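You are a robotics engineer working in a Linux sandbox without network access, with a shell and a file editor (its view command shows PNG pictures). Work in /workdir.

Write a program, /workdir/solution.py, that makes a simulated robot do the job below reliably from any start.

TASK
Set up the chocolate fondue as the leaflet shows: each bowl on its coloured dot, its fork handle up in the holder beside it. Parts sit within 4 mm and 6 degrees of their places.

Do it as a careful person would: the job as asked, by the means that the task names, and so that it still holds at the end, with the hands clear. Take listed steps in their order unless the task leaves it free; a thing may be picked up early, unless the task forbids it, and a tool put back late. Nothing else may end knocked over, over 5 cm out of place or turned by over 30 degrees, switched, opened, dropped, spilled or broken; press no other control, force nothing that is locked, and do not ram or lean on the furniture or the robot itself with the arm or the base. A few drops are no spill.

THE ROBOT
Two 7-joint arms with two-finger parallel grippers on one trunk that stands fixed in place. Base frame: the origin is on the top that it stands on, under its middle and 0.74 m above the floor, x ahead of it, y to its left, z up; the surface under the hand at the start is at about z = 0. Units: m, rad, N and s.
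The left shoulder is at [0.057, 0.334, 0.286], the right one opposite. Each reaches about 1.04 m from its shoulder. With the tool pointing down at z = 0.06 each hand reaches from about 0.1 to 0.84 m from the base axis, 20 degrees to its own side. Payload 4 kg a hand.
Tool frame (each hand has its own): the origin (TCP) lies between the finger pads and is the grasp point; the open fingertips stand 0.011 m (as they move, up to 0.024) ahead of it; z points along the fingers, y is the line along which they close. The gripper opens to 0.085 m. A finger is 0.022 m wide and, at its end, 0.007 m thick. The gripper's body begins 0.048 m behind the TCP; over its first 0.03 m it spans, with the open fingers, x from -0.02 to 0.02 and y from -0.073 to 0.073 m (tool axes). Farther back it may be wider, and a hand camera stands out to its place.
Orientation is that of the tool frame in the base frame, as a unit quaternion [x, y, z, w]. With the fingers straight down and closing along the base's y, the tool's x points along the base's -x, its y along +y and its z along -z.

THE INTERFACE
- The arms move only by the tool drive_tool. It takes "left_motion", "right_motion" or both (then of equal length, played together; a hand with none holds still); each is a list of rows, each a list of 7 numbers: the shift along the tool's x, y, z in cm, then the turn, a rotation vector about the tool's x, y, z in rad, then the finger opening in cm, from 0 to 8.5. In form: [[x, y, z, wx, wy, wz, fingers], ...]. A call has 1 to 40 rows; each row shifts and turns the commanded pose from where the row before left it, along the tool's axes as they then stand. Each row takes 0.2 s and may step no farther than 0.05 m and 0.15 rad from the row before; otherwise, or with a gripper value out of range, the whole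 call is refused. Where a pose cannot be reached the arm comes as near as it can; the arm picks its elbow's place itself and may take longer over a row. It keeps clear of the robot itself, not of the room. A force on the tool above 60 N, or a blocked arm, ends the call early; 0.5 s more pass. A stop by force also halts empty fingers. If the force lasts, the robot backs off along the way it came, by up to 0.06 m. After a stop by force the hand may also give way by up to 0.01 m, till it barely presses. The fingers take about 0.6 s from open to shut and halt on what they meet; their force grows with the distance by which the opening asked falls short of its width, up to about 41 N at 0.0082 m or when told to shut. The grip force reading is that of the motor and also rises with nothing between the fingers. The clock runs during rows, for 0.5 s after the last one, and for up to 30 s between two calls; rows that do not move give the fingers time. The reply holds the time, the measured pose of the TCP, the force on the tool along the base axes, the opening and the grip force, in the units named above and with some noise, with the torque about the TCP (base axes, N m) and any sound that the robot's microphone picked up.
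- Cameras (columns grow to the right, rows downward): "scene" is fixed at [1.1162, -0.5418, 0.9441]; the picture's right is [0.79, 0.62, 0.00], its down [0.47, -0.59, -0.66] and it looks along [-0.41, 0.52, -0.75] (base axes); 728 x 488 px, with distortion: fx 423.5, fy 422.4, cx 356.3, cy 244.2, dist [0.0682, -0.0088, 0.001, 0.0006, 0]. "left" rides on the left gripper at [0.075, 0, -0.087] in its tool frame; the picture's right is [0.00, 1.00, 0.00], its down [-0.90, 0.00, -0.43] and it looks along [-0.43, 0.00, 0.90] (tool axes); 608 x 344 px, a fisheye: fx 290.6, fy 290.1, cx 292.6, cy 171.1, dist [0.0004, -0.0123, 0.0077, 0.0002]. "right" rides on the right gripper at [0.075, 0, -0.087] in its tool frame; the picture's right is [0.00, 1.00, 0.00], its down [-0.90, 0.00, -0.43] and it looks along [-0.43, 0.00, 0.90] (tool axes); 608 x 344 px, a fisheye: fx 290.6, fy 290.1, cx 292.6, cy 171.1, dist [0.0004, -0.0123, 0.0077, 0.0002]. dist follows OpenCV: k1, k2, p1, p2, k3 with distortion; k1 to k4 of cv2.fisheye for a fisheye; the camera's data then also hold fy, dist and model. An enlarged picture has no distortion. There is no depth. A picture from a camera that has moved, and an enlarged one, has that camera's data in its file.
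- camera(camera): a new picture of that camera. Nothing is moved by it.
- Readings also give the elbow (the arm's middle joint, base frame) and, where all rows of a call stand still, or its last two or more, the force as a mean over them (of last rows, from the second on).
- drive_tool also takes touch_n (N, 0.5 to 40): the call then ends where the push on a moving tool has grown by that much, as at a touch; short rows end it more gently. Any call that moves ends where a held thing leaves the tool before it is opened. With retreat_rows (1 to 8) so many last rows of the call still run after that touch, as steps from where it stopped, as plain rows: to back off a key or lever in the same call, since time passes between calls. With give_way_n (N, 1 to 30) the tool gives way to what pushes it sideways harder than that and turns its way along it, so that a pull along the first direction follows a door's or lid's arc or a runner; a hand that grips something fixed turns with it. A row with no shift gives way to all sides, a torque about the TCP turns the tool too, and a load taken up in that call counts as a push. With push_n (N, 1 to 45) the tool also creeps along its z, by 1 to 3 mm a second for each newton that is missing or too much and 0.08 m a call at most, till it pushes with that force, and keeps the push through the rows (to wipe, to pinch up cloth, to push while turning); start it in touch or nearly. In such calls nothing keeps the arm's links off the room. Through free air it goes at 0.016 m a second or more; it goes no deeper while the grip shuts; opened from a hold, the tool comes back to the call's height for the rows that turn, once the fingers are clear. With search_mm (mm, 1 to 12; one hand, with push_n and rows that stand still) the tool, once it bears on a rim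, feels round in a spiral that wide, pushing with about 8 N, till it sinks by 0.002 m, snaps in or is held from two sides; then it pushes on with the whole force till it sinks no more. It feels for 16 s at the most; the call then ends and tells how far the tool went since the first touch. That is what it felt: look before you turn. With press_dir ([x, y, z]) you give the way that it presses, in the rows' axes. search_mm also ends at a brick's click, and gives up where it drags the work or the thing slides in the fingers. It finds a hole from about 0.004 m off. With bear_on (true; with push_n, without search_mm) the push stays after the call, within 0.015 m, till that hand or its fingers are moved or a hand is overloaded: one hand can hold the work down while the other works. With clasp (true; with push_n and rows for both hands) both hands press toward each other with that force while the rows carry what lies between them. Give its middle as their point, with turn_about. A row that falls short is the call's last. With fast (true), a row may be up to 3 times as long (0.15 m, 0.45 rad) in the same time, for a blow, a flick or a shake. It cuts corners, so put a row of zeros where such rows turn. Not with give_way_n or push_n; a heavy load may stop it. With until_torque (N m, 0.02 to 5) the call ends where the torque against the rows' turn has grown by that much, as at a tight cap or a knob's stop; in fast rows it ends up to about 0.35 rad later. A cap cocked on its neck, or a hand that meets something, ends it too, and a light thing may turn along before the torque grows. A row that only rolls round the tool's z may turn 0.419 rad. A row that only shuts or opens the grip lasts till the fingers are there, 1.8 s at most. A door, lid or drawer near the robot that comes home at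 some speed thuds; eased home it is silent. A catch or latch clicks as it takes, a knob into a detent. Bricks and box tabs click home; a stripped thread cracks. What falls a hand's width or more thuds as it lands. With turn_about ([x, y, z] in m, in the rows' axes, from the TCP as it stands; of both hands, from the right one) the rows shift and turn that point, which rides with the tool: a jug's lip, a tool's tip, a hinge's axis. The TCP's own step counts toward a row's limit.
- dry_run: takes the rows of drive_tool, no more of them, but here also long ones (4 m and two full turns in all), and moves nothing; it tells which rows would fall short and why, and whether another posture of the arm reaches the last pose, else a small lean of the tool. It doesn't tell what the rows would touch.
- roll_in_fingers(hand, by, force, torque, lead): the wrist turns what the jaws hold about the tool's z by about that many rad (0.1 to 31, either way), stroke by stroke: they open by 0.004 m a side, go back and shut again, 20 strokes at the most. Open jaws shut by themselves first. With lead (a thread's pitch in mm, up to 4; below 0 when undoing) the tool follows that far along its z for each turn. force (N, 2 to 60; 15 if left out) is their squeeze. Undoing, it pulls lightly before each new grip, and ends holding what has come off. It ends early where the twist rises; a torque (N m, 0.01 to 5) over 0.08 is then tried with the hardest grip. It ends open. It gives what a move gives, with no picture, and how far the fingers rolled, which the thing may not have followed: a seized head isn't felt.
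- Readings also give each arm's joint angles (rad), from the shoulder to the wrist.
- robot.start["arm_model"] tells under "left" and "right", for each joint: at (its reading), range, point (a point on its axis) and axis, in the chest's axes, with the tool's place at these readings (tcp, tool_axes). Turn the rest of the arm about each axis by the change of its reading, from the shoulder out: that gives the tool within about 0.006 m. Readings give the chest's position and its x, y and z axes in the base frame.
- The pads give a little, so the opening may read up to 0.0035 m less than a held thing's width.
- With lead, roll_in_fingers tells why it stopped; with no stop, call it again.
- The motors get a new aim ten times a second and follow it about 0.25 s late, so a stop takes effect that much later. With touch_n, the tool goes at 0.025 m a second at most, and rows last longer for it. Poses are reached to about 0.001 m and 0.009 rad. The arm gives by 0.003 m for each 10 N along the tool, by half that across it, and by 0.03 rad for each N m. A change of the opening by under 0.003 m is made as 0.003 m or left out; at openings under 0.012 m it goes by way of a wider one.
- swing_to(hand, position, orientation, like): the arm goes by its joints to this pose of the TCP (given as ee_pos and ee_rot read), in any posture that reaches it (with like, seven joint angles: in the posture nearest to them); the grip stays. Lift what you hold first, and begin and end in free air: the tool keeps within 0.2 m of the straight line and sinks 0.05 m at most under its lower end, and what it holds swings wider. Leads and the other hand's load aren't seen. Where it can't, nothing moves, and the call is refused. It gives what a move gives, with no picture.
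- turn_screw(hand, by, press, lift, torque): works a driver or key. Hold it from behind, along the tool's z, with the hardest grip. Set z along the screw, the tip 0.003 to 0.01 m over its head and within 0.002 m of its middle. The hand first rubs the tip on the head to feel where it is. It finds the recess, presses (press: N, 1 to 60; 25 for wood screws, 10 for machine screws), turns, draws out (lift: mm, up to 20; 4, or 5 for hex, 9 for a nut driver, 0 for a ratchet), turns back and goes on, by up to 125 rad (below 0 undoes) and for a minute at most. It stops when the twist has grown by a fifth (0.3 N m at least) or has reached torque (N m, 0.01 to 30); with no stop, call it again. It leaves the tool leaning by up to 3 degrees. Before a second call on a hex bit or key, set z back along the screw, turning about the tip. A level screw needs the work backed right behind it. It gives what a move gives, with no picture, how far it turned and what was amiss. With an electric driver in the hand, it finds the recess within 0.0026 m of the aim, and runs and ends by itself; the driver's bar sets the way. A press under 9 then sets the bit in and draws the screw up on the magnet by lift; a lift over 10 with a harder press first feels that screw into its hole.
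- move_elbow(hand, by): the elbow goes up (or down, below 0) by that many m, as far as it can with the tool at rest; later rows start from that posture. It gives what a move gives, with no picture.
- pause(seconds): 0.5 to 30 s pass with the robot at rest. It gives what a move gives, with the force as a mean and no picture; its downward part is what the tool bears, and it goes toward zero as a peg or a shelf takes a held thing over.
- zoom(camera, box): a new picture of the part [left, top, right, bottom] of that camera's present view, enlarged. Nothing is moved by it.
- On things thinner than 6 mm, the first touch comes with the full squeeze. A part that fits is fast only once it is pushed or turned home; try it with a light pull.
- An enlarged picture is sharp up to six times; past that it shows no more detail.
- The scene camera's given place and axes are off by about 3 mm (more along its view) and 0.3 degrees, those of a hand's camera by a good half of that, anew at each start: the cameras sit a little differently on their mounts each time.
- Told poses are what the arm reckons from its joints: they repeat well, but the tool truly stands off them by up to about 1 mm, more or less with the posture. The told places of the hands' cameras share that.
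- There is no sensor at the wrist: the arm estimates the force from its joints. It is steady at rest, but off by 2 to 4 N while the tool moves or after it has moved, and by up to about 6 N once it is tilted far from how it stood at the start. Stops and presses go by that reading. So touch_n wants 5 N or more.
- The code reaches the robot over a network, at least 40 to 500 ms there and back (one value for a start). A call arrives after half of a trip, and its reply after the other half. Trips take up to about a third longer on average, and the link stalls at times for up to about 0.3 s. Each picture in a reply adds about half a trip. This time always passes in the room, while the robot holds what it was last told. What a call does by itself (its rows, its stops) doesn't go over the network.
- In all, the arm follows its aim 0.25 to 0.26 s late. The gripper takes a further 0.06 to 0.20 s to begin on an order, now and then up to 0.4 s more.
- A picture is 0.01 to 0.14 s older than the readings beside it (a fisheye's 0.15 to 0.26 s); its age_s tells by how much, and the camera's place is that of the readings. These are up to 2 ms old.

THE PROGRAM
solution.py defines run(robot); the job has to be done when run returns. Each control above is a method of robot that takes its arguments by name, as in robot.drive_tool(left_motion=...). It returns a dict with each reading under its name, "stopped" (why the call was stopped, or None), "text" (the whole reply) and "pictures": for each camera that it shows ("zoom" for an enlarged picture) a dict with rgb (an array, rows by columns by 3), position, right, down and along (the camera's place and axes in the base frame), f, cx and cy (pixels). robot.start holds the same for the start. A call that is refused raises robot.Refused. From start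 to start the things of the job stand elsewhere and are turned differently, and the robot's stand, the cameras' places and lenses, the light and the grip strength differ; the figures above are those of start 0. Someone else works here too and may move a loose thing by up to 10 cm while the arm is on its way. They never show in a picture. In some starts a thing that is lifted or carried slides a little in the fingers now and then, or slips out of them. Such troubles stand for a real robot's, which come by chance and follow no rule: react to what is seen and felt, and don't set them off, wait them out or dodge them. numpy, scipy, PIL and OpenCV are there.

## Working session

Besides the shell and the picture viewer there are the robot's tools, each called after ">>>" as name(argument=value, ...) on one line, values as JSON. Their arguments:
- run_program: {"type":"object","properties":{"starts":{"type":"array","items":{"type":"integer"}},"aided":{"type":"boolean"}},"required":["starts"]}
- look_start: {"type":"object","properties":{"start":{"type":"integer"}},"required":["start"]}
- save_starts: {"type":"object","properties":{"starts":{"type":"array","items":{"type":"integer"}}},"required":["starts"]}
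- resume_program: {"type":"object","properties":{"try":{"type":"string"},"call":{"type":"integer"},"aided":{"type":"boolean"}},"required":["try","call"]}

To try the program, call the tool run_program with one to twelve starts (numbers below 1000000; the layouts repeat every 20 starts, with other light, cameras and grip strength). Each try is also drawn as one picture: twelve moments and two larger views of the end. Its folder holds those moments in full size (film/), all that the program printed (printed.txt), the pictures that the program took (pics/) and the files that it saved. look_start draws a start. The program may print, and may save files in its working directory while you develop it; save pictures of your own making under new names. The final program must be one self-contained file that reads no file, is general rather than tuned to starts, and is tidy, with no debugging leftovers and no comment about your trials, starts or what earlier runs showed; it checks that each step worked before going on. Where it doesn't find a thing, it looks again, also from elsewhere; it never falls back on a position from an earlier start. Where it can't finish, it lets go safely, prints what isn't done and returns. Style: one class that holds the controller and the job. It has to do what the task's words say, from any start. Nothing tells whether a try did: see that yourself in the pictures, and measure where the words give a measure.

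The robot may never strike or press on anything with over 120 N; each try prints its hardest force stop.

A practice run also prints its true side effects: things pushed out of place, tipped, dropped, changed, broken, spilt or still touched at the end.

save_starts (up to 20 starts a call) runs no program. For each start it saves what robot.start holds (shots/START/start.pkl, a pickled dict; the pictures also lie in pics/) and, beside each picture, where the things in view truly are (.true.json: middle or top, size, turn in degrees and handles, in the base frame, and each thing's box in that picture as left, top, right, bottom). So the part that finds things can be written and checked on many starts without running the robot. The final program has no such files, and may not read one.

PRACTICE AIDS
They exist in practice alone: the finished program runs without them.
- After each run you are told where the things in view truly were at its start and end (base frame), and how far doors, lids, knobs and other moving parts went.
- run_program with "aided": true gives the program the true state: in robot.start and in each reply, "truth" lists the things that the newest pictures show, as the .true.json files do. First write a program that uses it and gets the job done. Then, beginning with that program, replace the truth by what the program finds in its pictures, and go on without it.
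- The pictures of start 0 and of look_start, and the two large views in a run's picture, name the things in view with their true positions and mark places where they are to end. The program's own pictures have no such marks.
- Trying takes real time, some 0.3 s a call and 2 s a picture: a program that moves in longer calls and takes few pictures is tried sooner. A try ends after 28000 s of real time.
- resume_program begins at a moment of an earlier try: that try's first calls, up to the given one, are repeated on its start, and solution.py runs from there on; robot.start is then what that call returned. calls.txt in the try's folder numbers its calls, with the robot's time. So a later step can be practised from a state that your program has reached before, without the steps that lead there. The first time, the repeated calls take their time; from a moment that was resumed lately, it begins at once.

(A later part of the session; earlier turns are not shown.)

View /workdir/runs/043_start608/film.png

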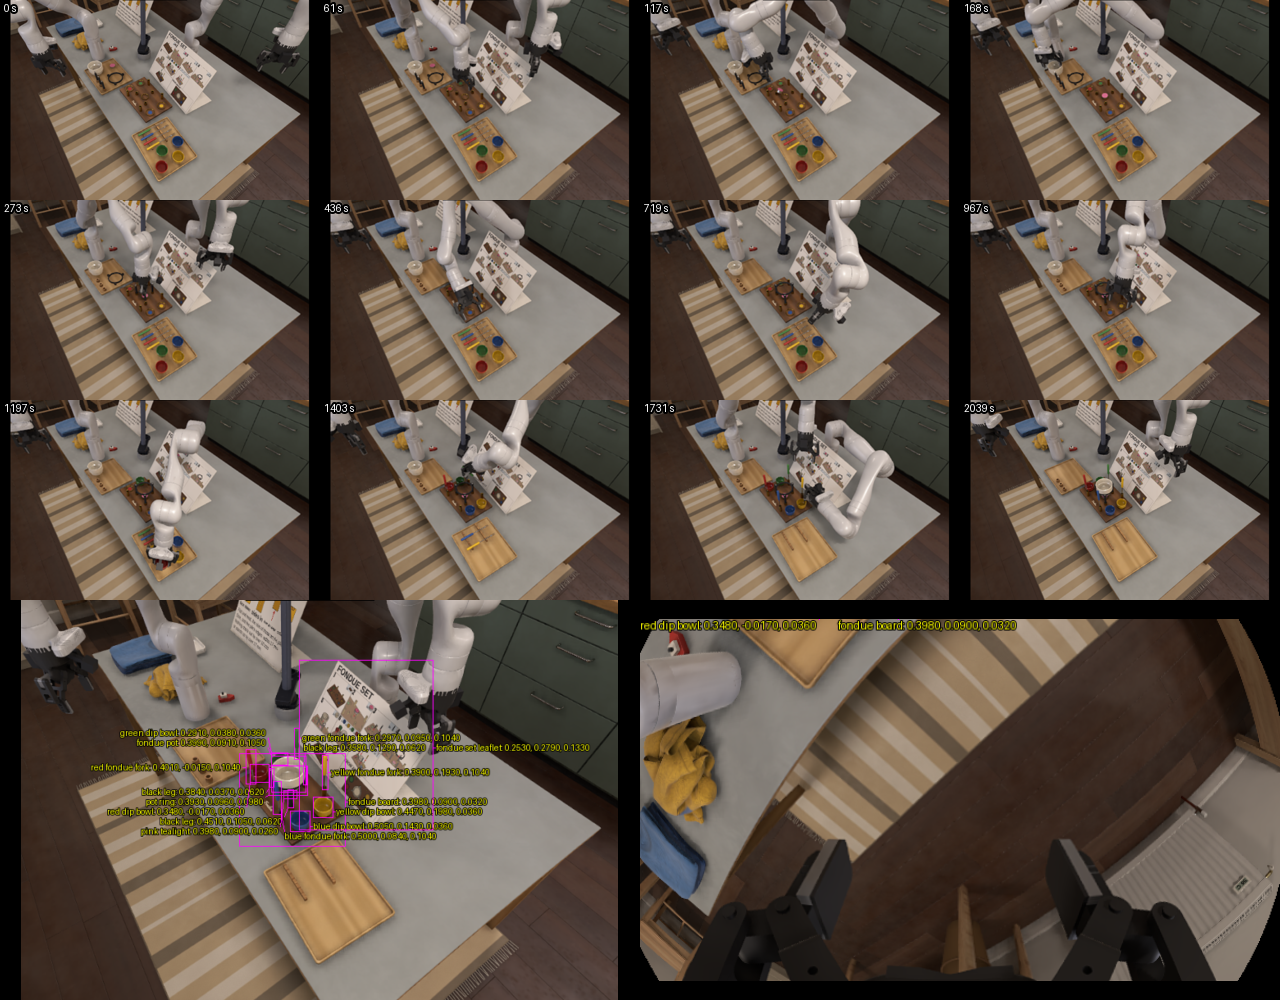

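```bash
cd /workdir && ls runs/043_start608/pics | grep png | head -120 | tr '\n' ' '; echo; grep -E "camera|zoom" runs/043_start608/calls.txt | awk '{printf "%s:%s:%s ", $1,$2,substr($4,1,1)}' | cut -c1-2500; echo; cat scratch/rp.py | head -60; cat scratch/dev.py | head -120
```

```text
000_left.png 000_right.png 000_scene.png 007_left.png 009_left.png 012_left.png 014_left.png 017_zoom.png 019_zoom.png 022_zoom.png 024_left.png 027_left.png 033_zoom.png 035_zoom.png 038_zoom.png 040_right.png 043_right.png 048_zoom.png 063_left.png 066_left.png 070_zoom.png 080_zoom.png 090_zoom.png 093_zoom.png 096_zoom.png 105_zoom.png 115_zoom.png 118_zoom.png 122_zoom.png 131_zoom.png 141_zoom.png 143_zoom.png 145_zoom.png 148_zoom.png 157_zoom.png 167_zoom.png 169_zoom.png 171_zoom.png 180_zoom.png 190_zoom.png 192_zoom.png 196_left.png 198_left.png 200_zoom.png 203_left.png 205_left.png 208_zoom.png 210_left.png 212_left.png 215_zoom.png 217_left.png 219_left.png 222_zoom.png 224_left.png 226_left.png 229_zoom.png 231_left.png 233_left.png 236_zoom.png 238_left.png 240_left.png 243_zoom.png 245_left.png 247_left.png 249_zoom.png 251_left.png 254_left.png 256_zoom.png 258_left.png 260_left.png 264_zoom.png 266_left.png 268_left.png 270_left.png 272_left.png 275_left.png 277_left.png 279_left.png 281_left.png 284_zoom.png 286_left.png 288_left.png 290_zoom.png 292_left.png 295_left.png 297_zoom.png 299_left.png 301_left.png 304_zoom.png 306_left.png 308_left.png 310_zoom.png 312_left.png 314_left.png 317_zoom.png 319_left.png 321_left.png 323_zoom.png 325_left.png 327_left.png 331_zoom.png 333_left.png 335_left.png 337_zoom.png 339_left.png 341_left.png 345_zoom.png 347_left.png 349_left.png 351_zoom.png 353_left.png 355_left.png 359_zoom.png 361_left.png 363_left.png 365_zoom.png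 367_left.png 369_left.png 372_zoom.png 374_left.png 
5:11.6:c 7:15.4:c 9:19.6:c 11:22.4:c 13:28.8:z 15:33.2:z 17:37.7:z 19:41.0:c 21:44.6:c 25:60.9:z 27:65.3:z 29:69.7:z 31:73.4:c 33:77.2:c 36:93.0:z 48:113.9:c 50:117.5:c 53:128.5:z 61:141.6:z 70:155.7:z 72:159.3:z 74:168.6:z 82:182.9:z 91:197.4:z 93:200.3:z 96:213.6:z 104:227.0:z 113:241.7:z 115:244.2:z 117:249.2:z 119:259.0:z 127:273.2:z 136:288.3:z 138:290.8:z 140:296.1:z 148:310.3:z 157:325.6:z 159:331.1:z 162:339.9:c 164:343.9:c 166:355.7:z 168:359.3:c 170:362.1:c 172:385.8:z 174:388.8:c 176:391.7:c 178:408.3:z 180:411.0:c 182:415.9:c 184:435.7:z 186:438.6:c 188:441.8:c 190:462.5:z 192:465.8:c 194:468.7:c 196:488.9:z 198:492.3:c 200:497.9:c 202:518.4:z 204:521.5:c 206:524.8:c 208:541.3:z 210:543.9:c 212:547.3:c 214:568.6:z 216:571.2:c 218:574.0:c 221:596.5:z 223:599.2:c 225:602.0:c 227:618.6:c 229:621.5:c 231:639.0:c 233:641.8:c 235:658.9:c 237:662.9:c 239:683.2:z 241:686.9:c 243:691.8:c 245:713.4:z 247:716.4:c 249:719.6:c 251:736.7:z 253:740.1:c 255:742.9:c 257:761.9:z 259:765.4:c 261:768.2:c 263:785.8:z 265:789.2:c 267:794.8:c 269:814.5:z 271:817.5:c 273:820.8:c 275:838.3:z 277:841.2:c 279:845.7:c 282:866.2:z 284:868.7:c 286:872.3:c 288:896.6:z 290:899.8:c 292:902.6:c 295:919.2:z 297:922.6:c 299:925.5:c 301:942.0:z 303:947.2:c 305:950.9:c 308:973.6:z 310:976.8:c 312:982.0:c 314:999.5:z 316:1002.4:c 318:1005.7:c 320:1024.3:z 322:1027.0:c 324:1031.8:c 326:1050.7:z 328:1053.7:c 330:1057.3:c 332:1075.2:z 334:1078.5:c 336:1081.4:c 338:1099.4:z 340:1102.8:c 342:1105.7:c 344:1124.4:z 355:1144.4:z 363:1161.8:z 372:1175.0:z 374:1179.2:z 377:1187.4:z 385:1204.6:z 394:1218.1:z 396:1221.0:z 398:1227.2:z 406:1243.4:z 415:1256.8:z 417:1261.0:z 419:1266.4:z 427:1282.0:z 436:1296.3:z 438:1300.4:z 440:1306.5:z 449:1330.8:z 451:1334.5:z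 465:1362.5:z 467:1366.4:z 472:1385.5:z 485:1410.4:z 488:1420.9:z 502:1448.5:z 504:1452.1:z 506:1458.7:z 510:1474.0:z 518:1489.3:z 520:1492.9:z 523:1501.3:z 532:1523.1:z 534:1526.8:z 548:1555.3:z 556:1569.5:z 567:1596.8:z 583:1655.8:c 585:1661.0:c 587:1672.7:z 599:1694.9:z 602:1705.0:z 616:1732.7:z 618:1738.2:z 628:1758.9:z 632:1769.1:c 634:1772.6:c 638:1784.0:c 640:1786.9:c 642:1790.4:c 644:1793.2:c 646:1800.1:c 648:1804.3:c 650:1809.6:c 652:1815.1:c 654:1821.4:c 656:1826.7:c 658:1838.3:z 660:1840.5:c 662:1843.7:c 664:1849.1:c 666:1852.0:c 668:1856.8:c 670:1859.7:c 672:1864.5:c 674:1867.4:c 676:1872.6:c 678:1876.7:c 680:1887.3:c 682:1891.5:c 684:1897.6:c 686:1901.4:c 688:1909.3:c 690:1913.9:c 693:1931.8:c 695:1935.9:c 698:1956.9:z 700:1

"""replay of clean runs from their pictures"""
from vt import *
import json
class Rp:
    def __init__(s,run,layout,board,calib=(23,25,27)):
        s.d=d=f'/workdir/runs/{run}/'
        calls=[int(l.split()[0]) for l in open(d+'calls.txt') if l.split()[3] in('zoom','camera')]
        files=sorted([f for f in glob.glob(d+'pics/*.png') if '/000_' not in f],key=lambda f:int(f.split('/')[-1].split('_')[0])); s.M=dict(zip(calls,files))
        class R: start=pickle.load(open(f'/workdir/shots/{layout}/start.pkl','rb'))
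        s.j=j=Fondue(R); s.cast=colour_cast(cv2.imread(d+'pics/000_right.png')[...,::-1]); s.fix=np.eye(4); j.pose['board']=board
        V=[s.view(c) for c in calib]; F=[j.measure('board',[v],board,[.005,.005,.004,.005,.005,.02]) for v in V]
        j.pose['board'],s.fix=fit_mount(V,[f['pose'] for f in F]); s.board=j.pose['board']
    def view(s,c):
        p=json.load(open(s.M[c][:-3]+'json')); p['rgb']=np.ascontiguousarray(cv2.imread(s.M[c])[...,::-1])
        v=dict(p,hand='right',pose=told_pose(p)@s.fix,cast=s.cast,maps={},blur=1.0 if 'zoom' in s.M[c] else .7); v['free']=hand_mask(v,.085,s.j.told_mount['right']@s.fix); return v
if __name__=='__main__':
    r=Rp('037_start515',15,rigid([.58,-.01,0])); j=r.j; B=r.board; print(np.round(B[:3,3]*1000,1),np.degrees(turn_of(B)))
    for n in list(PARTS)[:10]+['red fork','green fork']: j.pose[n]=j.place_of(n)[0]
    H=np.array([[.076,.07,.063]]); ims=[]
    for pair in [(377,379),(400,402),(421,423),(430,432),(439,441),(493,495)]:
        V=[r.view(c) for c in pair]
        f=j.measure('board',V,j.pose['board'],np.array([.002,.002,.001,.002,.002,.008]))
        print(pair,'e%.2f s%.2f'%(f['edge'],f['shown']),np.round(1000*(apply(f['pose'],H)-apply(B,H)),1),np.round(np.degrees(turn_of(f['pose']@invert(B))),2))
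        if f['shown']>.2: j.move_board(f['pose'])
        if pair[0] in(421,430): ims+=[draw(v,[(BOARD,j.pose['board'])],False,.75) for v in V]
    sheet(ims,'a.png',4)
import pickle, time, traceback, copy
STOP_AFTER=None; ONLY=None; DROPS=[]; RND=[None]
LOG=open('log.txt','w'); VIEWS=[]; MEAS=[]; TRUTH={}; NOW=[0]; CALLS=[0]; T0=time.time()
def log(*a): print('%6.1f #%d'%(NOW[0],CALLS[0]),*a,file=LOG,flush=True)
def r_(x,n=1): return np.round(np.asarray(x,float),n).tolist()
class Spy:
    def __init__(s,r): s.r=r; s.start=r.start; s.Refused=r.Refused
    def __getattr__(s,k):
        def f(**kw):
            CALLS[0]+=1
            try: rep=getattr(s.r,k)(**kw)
            except s.r.Refused as e: log('REFUSED',k,str(e)[:200]); CALLS[0]-=0; raise
            NOW[0]=rep.get('time_s',NOW[0])
            if rep.get('truth'): TRUTH['last']=rep['truth']
            if rep.get('stopped'): log('   stopped:',rep['stopped'][:110])
            for l in rep['text'].split('\n'):
                if any(w in l for w in ('sound','heard','thud','short','microphone')): log('   TEXT',l[:200])
            s.last=rep; return rep
        return f
def truth_err(name,pose):
    key={'board':'fondue board','tealight':'tealight','ring':'pot ring','pot':'fondue pot'}.get(name) or ('black leg' if 'leg' in name else name.replace(' bowl',' dip bowl').replace(' fork',' fondue fork'))
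    sh=SHAPES[name]; c=apply(pose,((sh['low']+sh['high'])/2)[None])[0]
    ts=[t for t in TRUTH.get('last',[]) if key in t['name']]
    if not ts: return ''
    t=min(ts,key=lambda t:length(np.array(t['centre'])-c)); return 'err%s tilt %s'%(r_((c-t['centre'])*1000),t['tilt'])
def wrapm(name,after=None,before=None):
    f=getattr(Fondue,name)
    def g(self,*a,**k):
        if before: before(self,*a,**k)
        t=time.process_time(); r=f(self,*a,**k)
        if after: after(self,r,time.process_time()-t,*a,**k)
        return r
    setattr(Fondue,name,g)
def _pic(self,v,dt,hand,*a,**k):
    v['id']=len(VIEWS); d={k:x for k,x in v.items() if k not in('maps','free')}; d.update(width=self.width[hand],mount=self.mount[hand],tool=dict(self.tool),truth=TRUTH.get('last'),call=CALLS[0]); VIEWS.append(d)
wrapm('picture',_pic)
def _meas(self,r,dt,name,views,guess,spread,pivot=None,piece=None):
    if piece:
        c=(piece['low']+piece['high'])[None]/2; return log('  holder',views[0]['id'],'e%.2f s%.2f'%(r['edge'],r['shown']),r_(1000*(apply(r['pose'],c)-apply(guess,c))[0]))
    d=invert(guess)@r['pose']; MEAS.append(dict(name=name,views=[v['id'] for v in views],guess=guess,spread=spread,pivot=pivot,result=r,pose=dict(self.pose)))
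    log('  m%d'%(len(MEAS)-1),name,[v['id'] for v in views],'e%.2f p%.2f s%.2f'%(r['edge'],r['paint'],r['shown']),'d',r_((r['pose'][:3,3]-guess[:3,3])*1000),r_(np.degrees(turn_of(r['pose']@invert(guess)))),truth_err(name,r['pose']))
wrapm('measure',_meas)
wrapm('spot',lambda self,r,dt,name,*a,**k: log(' spot',name,r,'%.1fs'%dt,r and r_(self.pose[name][:3,3]*1000)))
wrapm('calibrate',lambda self,r,dt,h: log('calib',h,r_((invert(self.told_mount[h])@self.mount[h])[:3,3]*1000,2),r_(np.degrees(turn_of(invert(self.told_mount[h])@self.mount[h])),2),r_(self.pose['board'][:3,3]*1000),r_(np.degrees(turn_of(self.pose['board'])),2)))
def _drive(self,r,dt,h,path,**k):
    e=path[-1]@invert(self.tool[h]); log('   drive',h[0],len(path),k or '',r_(self.tool[h][:3,3]*1000,0),'err',r_((self.tool[h][:3,3]-path[-1][:3,3])*1000),'%.3f'%length(turn_of(e)),'w%.1f'%(self.width[h]*1000),'F',self.robot.last[h+'_contact_force'],r_(self.angles[h]) if len(path)>14 and not k else '')
wrapm('drive',_drive)
wrapm('swing_through',lambda self,r,dt,h,st: log('   swing',h[0],len(st),r_(self.tool[h][:3,3]*1000,0),r_(self.angles[h]),'off %.2f'%abs(self.angles[h]-st[-1]).max()))
wrapm('raise_elbow',lambda self,r,dt,h: log('   elbow',h,r_(self.angles[h],2)))
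wrapm('plan_pick',lambda self,r,dt,h,n,room,most: log(' plan',h,n,room,most,'%.1fs'%dt,r and r[:2]))
for _n in ('install','find','put','check','take','set_down','stand_fork','right_fork','review','step_aside'): wrapm(_n,None,(lambda _n: lambda self,*a: log(_n.upper(),*[x for x in a if isinstance(x,str)]))(_n))
wrapm('is_placed',lambda self,r,dt,n: self.misfit(n)[0]<.02 and log(' placed',n,r,'%.1fmm %.1fdeg'%(self.misfit(n)[0]*1000,np.degrees(self.misfit(n)[1])),true_fit(n,self)))
def true_fit(name,job):
    key={'tealight':'tealight','ring':'pot ring','pot':'fondue pot'}.get(name) or ('black leg' if 'leg' in name else name.replace(' bowl',' dip bowl').replace(' fork',' fondue fork'))
    c=apply(job.place_of(name)[0],np.array([[0,0,SHAPES[name]['high'][2]/2]]))[0]
    ts=[t for t in TRUTH.get('last',[]) if key in t['name']]
    if not ts: return ''
    t=min(ts,key=lambda t:length(np.array(t['centre'])-c)); return 'TRUE %.1fmm %sdeg'%(1000*length(t['centre']-c),t['tilt'])
_go=Fondue.go
def _drop_go(self,hand,way):
    name=self.held[hand]
    if name not in DROPS: return _go(self,hand,way)
    DROPS.remove(name)
    if RND[0] is None: RND[0]=np.random.default_rng(int(self.robot.start['pictures']['scene']['rgb'].sum()))
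    rnd=RND[0]; w=np.array([len(s)*(4 if is_swing(s) else 1) for s in way],float); k=rnd.choice(len(way),p=w/w.sum()); st=way[k]; i=rnd.integers(len(st))+1
    if LATE and name not in FORKS: k=len(way)-1; st=way[k]; i=rnd.integers(int(len(st)*.55),len(st))+1
    _go(self,hand,way[:k]); wide=min(self.width[hand]+.012,.085)
    if is_swing(st): self.swing_through(hand,st[:i]); rows=[[0,0,0,0,0,0,100*wide]]
    else:
        path=st[:i]; steps=invert(np.concatenate([self.tool[hand][None],path[:-1]]))@path
        rows=np.c_[100*steps[:,:3,3],turn_of(steps),np.full(len(path),100*self.opening[hand])]; rows[-2:,6]=100*wide
        if LATE and 'leg' in name and len(rows)>4: a=rnd.uniform(0,6.3); rows[-5:-3,3:6]=[.09*np.cos(a),.09*np.sin(a),0]
        rows=rows.tolist()
    self.note(self.robot.drive_tool(**{hand+'_motion':rows+[[0,0,0,0,0,0,100*wide]]*2})); self.opening[hand]=wide
    self.pose[name],self.held[hand]=self.held_pose(hand),None; self.missed.add(name)
    self.robot.pause(seconds=2); rep=self.robot.camera(camera='scene')
    key={'tealight':'tealight','ring':'pot ring','pot':'fondue pot'}.get(name) or ('black leg' if 'leg' in name else name.replace(' bowl',' dip bowl').replace(' fork',' fondue fork'))
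    log('DROP',name,'from',r_(middle_of(SHAPES[name],self.pose[name])*1000,0),'to',[(r_(np.array(t['centre'])*1000,0),t['tilt']) for t in rep.get('truth',[]) if key in t['name']])
    raise RuntimeError(f"the {name} was dropped")
Fondue.go=_drop_go
QUIET=False; LATE=False; LODGE=[]; SETDOWN=[]
_stand=Fondue.stand_fork; _put=Fondue.put
def _lodge(self,hand,name,goal):
    if name not in LODGE: return _stand(self,hand,name,goal)
    LODGE.remove(name); foot=(goal@self.grasp[name])[:3,3]; self.straight(hand,along(2,.034)@goal,.004); m=foot+[0,0,.040]
    self.straight(hand,rigid(m,-.4*np.cross(heading(goal[:3,2]),[0,0,1]))@rigid(-m)@self.tool[hand],.004); log('LODGE',name); self.let_go(hand)
def _sd(self,hand,name):
    if name not in SETDOWN: return _put(self,hand,name)
    SETDOWN.remove(name); t=self.carry(hand,name); self.measure_held(hand,name,self.place_of(name)[t][:3,3]+[0,0,PARTS[name]['depth']],0); raise RuntimeError('test set-down')
Fondue.stand_fork=_lodge; Fondue.put=_sd
_print=print
def print(*a,**k):
    if 'file' in k or not QUIET or str(a[0])[0] in 'NT': _print(*a,**k)
    if 'file' not in k: log('PRINT',*a)
def run(robot):
    job=Fondue(Spy(robot))
    try:
        if STOP_AFTER=='ready': job.get_ready()
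        else:
            if ONLY:
                for n in list(PARTS):
                    if not any(o in n for o in ONLY): PARTS[n]['needs']=['never']
            job.work()
    except Exception: print(traceback.format_exc()[-900:])
    finally:
        for v in VIEWS: v['rgb']=cv2.imencode('.png',v['rgb'])[1]
        pickle.dump(dict(views=VIEWS,meas=MEAS,pose=job.pose),open('dev.pkl','wb')); log('real',time.time()-T0,'cpu',time.process_time())
```

```bash
cd /workdir && cat src/b_vision.py
```

```text
# ---------------------------------------------------------------- pictures

EDGE_BINS = 10
EDGE_ANGLE_WEIGHT = 3.0
# Hue (degrees), its width, and the least strength of each colour, in log ratios to the grey table.
HUES = {"red": (3, 15, 0.55), "pink": (25, 16, 0.25), "green": (-143, 30, 0.25), "blue": (125, 30, 0.25),
        "yellow": (-82, 12, 0.7), "wood": (-58, 16, 0.3), "brown": (-40, 16, 0.2), "cream": (-58, 35, 0.06)}


def pixels(view, points):
    """Where points, given in the camera's axes, show in its picture."""
    x, y, z = points[..., 0], points[..., 1], np.maximum(points[..., 2], 0.005)
    k = view.get("dist")
    if view.get("model") == "fisheye":
        r = np.hypot(x, y) + 1e-12
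        t = np.arctan2(r, z)
        scale = t * np.polyval([*k[::-1], 1], t * t) / r
        u, v = x * scale, y * scale
    else:
        u, v = x / z, y / z
        if k is not None:
            r2 = np.minimum(u * u + v * v, 2.0)
            scale = 1 + r2 * (k[0] + r2 * (k[1] + r2 * k[4]))
            u, v = (u * scale + 2 * k[2] * u * v + k[3] * (r2 + 2 * u * u),
                    v * scale + 2 * k[3] * u * v + k[2] * (r2 + 2 * v * v))
    return np.stack([view["cx"] + view["f"] * u, view["cy"] + view.get("fy", view["f"]) * v], -1)


def told_pose(picture):
    return axes_pose(picture["position"], [picture["right"], picture["down"], picture["along"]])


def colour_ratios(rgb):
    smooth = cv2.GaussianBlur(rgb.astype(np.float32), (0, 0), 1.0) + 4
    return np.log(smooth[..., 0] / smooth[..., 1]), np.log(smooth[..., 2] / smooth[..., 1]), smooth.mean(-1)


def colour_cast(rgb):
    red, blue, light = colour_ratios(rgb)
    grey = (abs(red) < 0.2) & (abs(blue) < 0.25) & (light > 70) & (light < 235)
    return (np.median(red[grey]), np.median(blue[grey])) if grey.mean() > 0.03 else (0.04, -0.07)


def likeness(view, colour):
    """For each pixel, how much it looks like the colour, from 0 to 1."""
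    maps = view["maps"]
    if "ratios" not in maps:
        maps["ratios"] = colour_ratios(view["rgb"])
    if colour not in maps:
        red, blue, light = maps["ratios"]
        red, blue = red - view["cast"][0], blue - view["cast"][1]
        strength = np.hypot(red, blue)
        usual = np.median(light[view["free"]])
        if colour == "black":
            like = np.clip((0.95 - light / usual) / 0.4, 0, 1) * np.clip((0.5 - strength) / 0.25, 0, 1)
        elif colour == "any":
            like = np.clip((strength - 0.17) / 0.15, 0, 1)
        else:
            hue, width, least = HUES[colour]
            off = (np.degrees(np.arctan2(blue, red)) - hue + 180) % 360 - 180
            like = np.exp(-0.5 * (off / width) ** 4) * np.clip(2.5 * strength / least - 1.5, 0, 1)
            if colour == "cream":
                like *= np.clip((0.55 - strength) / 0.2, 0, 1) * np.clip(2.5 * light / usual - 1.5, 0, 1)
        maps[colour] = like.astype(np.float32)
    return maps[colour]


def edge_key(places, angles):
    return np.concatenate([places, EDGE_ANGLE_WEIGHT * np.stack([np.cos(2 * angles), np.sin(2 * angles)], -1)], -1)


def edges_of(view):
    """The picture's edges: a search tree of their places and directions, and distance maps by direction."""
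    maps = view["maps"]
    if "edges" not in maps:
        smooth = cv2.GaussianBlur(view["rgb"].astype(np.float32), (0, 0), view["blur"])
        gx, gy = cv2.Scharr(smooth, -1, 1, 0) / 32, cv2.Scharr(smooth, -1, 0, 1) / 32
        xx, xy, yy = (gx * gx).sum(-1), (gx * gy).sum(-1), (gy * gy).sum(-1)
        size = np.sqrt(np.hypot(xx - yy, 2 * xy))
        angle = 0.5 * np.arctan2(2 * xy, xx - yy)
        least = np.maximum(0.016 * (smooth.mean(-1) + 25), 2.6 * np.median(size))
        rows, cols = np.indices(size.shape, dtype=np.float32)
        ahead, behind = (cv2.remap(size, cols + s * np.cos(angle), rows + s * np.sin(angle), cv2.INTER_LINEAR,
                                   borderMode=cv2.BORDER_REPLICATE) for s in (1, -1))
        crest = (size > ahead) & (size >= behind) & (size > least) & view["free"]
        _, labels, stats, _ = cv2.connectedComponentsWithStats(crest.astype(np.uint8))
        crest &= stats[labels, cv2.CC_STAT_AREA] >= 7
        crest[0, 0] = True
        nudge = 0.5 * (ahead - behind)[crest] / np.maximum((2 * size - ahead - behind)[crest], 1e-6)
        found = angle[crest]
        places = np.stack([cols[crest] + nudge * np.cos(found), rows[crest] + nudge * np.sin(found)], 1)
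        distances = []
        for middle in np.arange(EDGE_BINS) * np.pi / EDGE_BINS:
            alike = crest & (abs(np.cos(angle - middle)) > np.cos(0.36))
            distances.append(cv2.distanceTransform((~alike).astype(np.uint8), cv2.DIST_L2, 3))
        maps["edges"] = cKDTree(edge_key(places, found)), np.array(distances)
    return maps["edges"]


def cells(view, places):
    """Row and column of picture places, and whether they are in the picture and not behind the own hand."""
    height, width = view["free"].shape
    cols, rows = np.rint(np.clip(places, -5, 5000)).astype(int).T
    inside = (cols > 1) & (cols < width - 2) & (rows > 1) & (rows < height - 2)
    rows, cols = (rows * inside).T, (cols * inside).T
    return rows, cols, inside.T & view["free"][rows, cols]


def outline(shape, view, relative):
    """The outline of a shape at poses in the camera's axes.

    Gives its points, their places, normal directions and metres per pixel, and which face the camera.
    """
    eye = invert(relative)[:, None, :3, 3]
    edges, walls = shape["edges"], shape["walls"]
    sight = eye - edges[:, :3]
    facing = np.maximum((sight * edges[:, 6:9]).sum(-1), (sight * edges[:, 9:]).sum(-1)) > 0
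    off = eye[..., :2] - walls[:, :2]
    share = walls[:, 3] / np.maximum(length(off), 1e-6)
    bearing = np.arctan2(off[..., 1], off[..., 0]) + walls[:, 4] * np.arccos(np.minimum(share, 1))
    sides = walls[:, :3] + walls[:, 3:4] * np.stack([np.cos(bearing), np.sin(bearing), 0 * bearing], -1)
    points = np.concatenate([np.broadcast_to(edges[:, :3], sight.shape), sides], 1)
    ways = np.vstack([edges[:, 3:6], np.tile([0, 0, 1.0], (len(walls), 1))])
    seen = apply(relative, points)
    places = pixels(view, seen)
    way = pixels(view, apply(relative, points + 0.3 * MM * ways)) - places
    angles = np.arctan2(way[..., 0], -way[..., 1])
    return points, places, angles, np.maximum(seen[..., 2], 0.02) / view["f"], np.hstack([facing, share < 0.9])


def paint_score(shape, view, poses):
    """How well the colours in the picture agree with the shape at each pose."""
    relative = invert(view["pose"]) @ poses
    score = np.zeros(len(poses))
    for colour, points, weight in shape["spots"]:
        rows, cols, visible = cells(view, pixels(view, apply(relative, points)))
        shown = np.maximum(visible.sum(1), 0.5 * len(points))
        score += weight * (likeness(view, colour)[rows, cols] * visible).sum(1) / shown
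    return score


def edge_score(shape, view, poses, slack=0.0):
    """The share of the shape's outline in view that lies on edges of the picture, and the share in view."""
    _, places, angles, scale, facing = outline(shape, view, invert(view["pose"]) @ poses)
    rows, cols, visible = cells(view, places)
    visible &= facing & view.get("in_sight", True)
    bins = np.rint(angles * EDGE_BINS / np.pi).astype(int) % EDGE_BINS
    off = edges_of(view)[1][bins, rows, cols] / np.maximum(max(slack, 0.3 * MM) / scale, 1.5)
    count = visible.sum(1)
    on_edge = (np.exp(-0.5 * off * off) * visible).sum(1)
    return on_edge / np.maximum(count, 0.3 * facing.sum(1) + 1), count / (facing.sum(1) + 1)


def moved(base, pivot, change):
    return pivot @ rigid(change[..., :3], change[..., 3:6]) @ invert(pivot) @ base


def settle(shape, views, base, pivot, change, spread, reach):
    """Draw the shape onto the nearest edges, from several starts at once.

    A change is a shift and a turn in the pivot's axes; six more numbers move the camera on its
    mount. The spread tells how large each of them is expected to be, with 0 for those that are fixed.
    """
    free = np.flatnonzero(spread)
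    probes = np.vstack([np.zeros(len(spread)), 1e-5 * np.eye(len(spread))[free]])
    change = change.copy()
    for gate in np.r_[np.geomspace(max(reach, 0.4 * MM), 0.3 * MM, 8), [0.3 * MM] * 3]:
        trials = change + probes[:, None]
        poses = moved(base, pivot, trials)
        mount = rigid(trials[..., 6:9], trials[..., 9:]) if len(spread) > 6 else np.eye(4)
        matrix = np.tile(np.diag(spread[free] ** -2.0), (len(change), 1, 1))
        pull = -change[:, free] / spread[free] ** 2
        for view in views:
            relative = invert(view["pose"] @ mount) @ poses
            points, places, angles, scale, facing = outline(shape, view, relative[0])
            tree = edges_of(view)[0]
            nearest = tree.data[tree.query(edge_key(np.clip(places, -999, 4999), angles))[1]]
            normal = np.stack([np.cos(angles), np.sin(angles)], -1) * scale[..., None]
            off = ((nearest[..., :2] - places) * normal).sum(-1)
            width = np.maximum(gate, 1.1 * scale)
            alike = length(nearest[..., 2:] - edge_key(places, angles)[..., 2:]) < EDGE_ANGLE_WEIGHT
            near = length(nearest[..., :2] - places) * scale < 2.5 * width
            visible = cells(view, places)[2] & facing & view.get("in_sight", True)
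            weight = (visible & alike & near) / (1 + (2 * off / width) ** 2) ** 2
            weight = weight / (0.5 * width) ** 2 * 20 / len(points[0])
            slope = ((pixels(view, apply(relative[1:], points)) - places) * normal).sum(-1) / 1e-5
            matrix += np.einsum("ikp,kp,jkp->kij", slope, weight, slope)
            pull += np.einsum("ikp,kp->ki", slope, weight * off)
        change[:, free] += np.linalg.solve(matrix, pull[..., None])[..., 0]
    return change


def rate(shape, views, poses, slack=0.0):
    """Edge agreement and colour agreement of poses over several pictures, and the share in view in each."""
    edge, shown = np.array([edge_score(shape, view, poses, slack) for view in views]).transpose(1, 0, 2)
    paint = np.array([paint_score(shape, view, poses) for view in views])
    weight = (shown + 1e-3) / (shown + 1e-3).sum(0)
    return (edge * weight).sum(0), (paint * weight).sum(0), shown.T


def middle_of(shape, pose):
    return pose[..., :3, 3] + shape["middle"] * pose[..., :3, 2]


def leeway(shape, pose, level, height, tilt, heading):
    """The spread of a resting thing's pose in its own axes."""
    upward = pose[2, :3] ** 2
    turns = (tilt + (heading - tilt) * upward) * [1, 1, not shape["round"]]
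    return np.r_[level + (height - level) * upward, turns]


def fit(shape, views, guess, spread, pivot=None):
    """The pose near a guess that agrees best with the pictures: a coarse round, then a fine one about the best."""
    spread, guess = np.asarray(spread, float), squared(guess)
    pivot = guess @ along(2, shape["middle"]) if pivot is None else squared(pivot)
    random, best = np.random.default_rng(0), np.zeros(6)
    for size in (spread, np.minimum(spread, [0.002] * 3 + [0.04] * 3)):
        reach = max(0.3 * size[:3].max(), 0.015 * size[3:].max(), 0.7 * MM)
        tries = 4000 if reach > 2 * MM else 600
        changes = random.normal(size=(tries, 6)) * size * np.where(np.arange(tries) < tries / 3, 0.35, 1)[:, None]
        changes = best + changes
        edge, paint, _ = rate(shape, views, moved(guess, pivot, changes), 0.6 * reach)
        starts = np.vstack([best, changes[np.argsort(-edge - 0.4 * paint)[:13]]])
        changes = np.vstack([best, settle(shape, views, guess, pivot, starts, spread, reach)])
        edge, paint, shown = rate(shape, views, moved(guess, pivot, changes))
        score = edge + 0.4 * paint - 0.003 * ((changes / np.maximum(spread, 1e-9)) ** 2).sum(1)
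        top = 1 + np.argmax(score[1:])
        best = changes[top]
    return dict(pose=moved(guess, pivot, best), edge=edge[top], paint=paint[top], score=score[top],
                shown=shown[top].max(), sides=(shown[top] > 0.25).sum())


def is_seen(find):
    return find["edge"] > 0.55 and find["paint"] > 0.3 and find["shown"] > 0.3


def scan(shape, view, rest, turns, point, half=0.22):
    """Search around a point for a shape in a resting pose, turned any of some ways; likely poses, best first."""
    step = float(np.clip(0.06 * (shape["high"] - shape["low"])[:2].min(), 4 * MM, 10 * MM))
    ticks = np.arange(-half, half + step / 2, step)
    grid = np.stack(np.meshgrid(point[0] + ticks, point[1] + ticks, [0.0]), -1).reshape(-1, 3)
    centre = middle_of(shape, rest)
    rest = rigid([-centre[0], -centre[1], 0]) @ rest
    grid = grid[cells(view, pixels(view, apply(invert(view["pose"]), grid + [0, 0, centre[2]])))[2]]
    pool, paints = [], []
    for turned in about(2, turns) @ rest:
        poses = np.tile(turned, (len(grid), 1, 1))
        poses[:, :3, 3] += grid
        paint = paint_score(shape, view, poses)
        keep = np.argsort(-paint)[:3000 // len(turns) + 40]
        pool.append(poses[keep[paint[keep] > 0.15]])
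        paints.append(paint[keep[paint[keep] > 0.15]])
    pool, paints = np.concatenate(pool), np.concatenate(paints)
    if not len(pool):
        return []
    pool = pool[np.argsort(-edge_score(shape, view, pool, 0.6 * step)[0] - 0.6 * paints)]
    starts = distinct(shape, pool[:600], 1.9 * step, 40)
    pivots = rigid(middle_of(shape, starts))
    spread = np.array([0.01, 0.01, 0.002, 0.003, 0.003, 0.1])
    poses = moved(starts, pivots, settle(shape, [view], starts, pivots, np.zeros((len(starts), 6)), spread, step))
    edge, paint, _ = rate(shape, [view], poses)
    order = np.argsort(-edge - 0.4 * paint)
    order = order[(edge[order] > 0.3) & (paint[order] > 0.15)]
    return distinct(shape, poses[order], 0.02, 4, any_turn=True)


def distinct(shape, poses, gap, most, any_turn=False):
    """The first poses of a ranking that differ from all before them."""
    kept = []
    while len(poses) and len(kept) < most:
        kept.append(poses[0])
        far = length(middle_of(shape, poses) - middle_of(shape, poses[0])) > gap
        poses = poses[far | ((apart(poses, poses[0])[1] > 0.3) & (not any_turn))]
    return np.array(kept)


def fit_mount(views, boards):
    """The board's pose and the camera's error on its mount, from the board's pose in each of several pictures."""
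    rows = [np.c_[np.eye(3), -view["pose"][:3, :3]] for view in views] + [np.eye(6)[2:3], 0.1 * np.eye(6)[3:]]
    values = [board[:3, 3] for board in boards] + [[0.0], np.zeros(3)]
    centre, shift = np.linalg.lstsq(np.vstack(rows), np.concatenate(values), rcond=None)[0].reshape(2, 3)
    level = rigid([*centre[:2], 0], [0, 0, np.arctan2(*np.mean(boards, 0)[1::-1, 0])])
    spread = np.array([0.003, 0.003, 0.0005, 0.002, 0.002, 0.01] + [0.002] * 3 + [0.004] * 3)
    change = settle(BOARD, views, level, level, np.r_[np.zeros(6), shift, np.zeros(3)][None], spread, 0.0015)[0]
    return moved(level, level, change), rigid(change[6:9], change[9:])
```

```bash
cd /workdir/scratch && cat vt.py | head -40; python3 - <<'E'
import cv2,numpy as np
d='/workdir/runs/043_start608/pics/'
fs=['040_right','043_right','196_left','198_left','200_zoom','203_left']
ims=[cv2.resize(cv2.imread(d+f+'.png'),(608,344)) for f in fs]
cv2.imwrite('a.png',np.vstack([np.hstack(ims[i:i+2]) for i in (0,2,4)]))
E
```

```text
import sys,time,pickle,glob; sys.path.insert(0,'/workdir/scratch')
from meas import sheet
exec(''.join(open(f'/workdir/src/{n}.py').read() for n in ['a_shapes','b_vision','c_body','d_parts','e_job']))
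def loadrun(n,s='*'):
    D=pickle.load(open(glob.glob(f'/workdir/runs/{n:03d}_start{s}/dev.pkl')[0],'rb'))
    for v in D['views']:
        v['rgb']=cv2.imdecode(v['rgb'],1); v['maps']={}; v['free']=hand_mask(v,v['width'],v['mount'])
    return D
def draw(v,items,edges=True,scale=1,crop=None):
    im=v['rgb'].copy(); im[~v['free']]=im[~v['free']]//2+np.array([0,0,70],'u1')
    if scale!=1: im=cv2.resize(im,None,fx=scale,fy=scale,interpolation=cv2.INTER_AREA if scale<1 else cv2.INTER_CUBIC)
    if edges:
        d=(edges_of(v)[0].data[:,:2]+.5)*scale-.5; d=np.clip(np.rint(d).astype(int),0,np.array(im.shape[1::-1])-1); im[d[:,1],d[:,0]]=(255,255,255)
    for sh,pose in items:
        _,u,a,s,f=outline(sh,v,(invert(v['pose'])@pose)[None])
        for q in u[0][f[0]]:
            if abs(q).max()<3000: cv2.circle(im,tuple(np.rint((q+.5)*scale-.5).astype(int)),1,(255,0,255),-1)
    if crop: im=im[int(crop[1]*scale):int(crop[3]*scale),int(crop[0]*scale):int(crop[2]*scale)]
    return im
def show(n,r,frame=np.eye(4)):
    P=invert(frame)@r['pose']; print(n,np.round(P[:3,3]*1000,2),np.round(np.degrees(turn_of(P)),2),'e%.2f p%.2f s%.2f'%(r['edge'],r['paint'],r['shown']))
def mshow(D,ids,out='/workdir/scratch/a.png',cols=3,edges=False,scale=1):
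    ims=[]
    for i in ids:
        m=D['meas'][i]
        for k in m['views']: ims.append(draw(D['views'][k],[(SHAPES[m['name']],m['result']['pose'])],edges,scale))
    sheet(ims,out,min(cols,len(ims)))
def ortho(v,frame,z,half,s):
    g=np.arange(-half,half,s); X=np.stack(np.broadcast_arrays(g[:,None],g[None,:],z),-1).reshape(-1,3)
    u=pixels(v,apply(invert(v['pose'])@frame,X)).reshape(len(g),len(g),2).astype('f4')
    im=cv2.remap(v['rgb'],u[...,0],u[...,1],cv2.INTER_CUBIC)
    for k in np.arange(-.2,.21,.02):
        x=int(round((k+half)/s))
        if 0<=x<len(g): col=(255,0,0) if abs(k)<1e-6 else (0,255,255) if abs(round(k*100))==10 else (0,120,255); im[::5,x]=col; im[x,::5]=col
    return im
def dims(pairs,build,A,B,top=5,sig=.5):
    """pairs: (view,pose); build(a,b)->shape rows"""
    S=np.zeros((len(A),len(B)))
    for i,a in enumerate(A):
        for j,b in enumerate(B):
```

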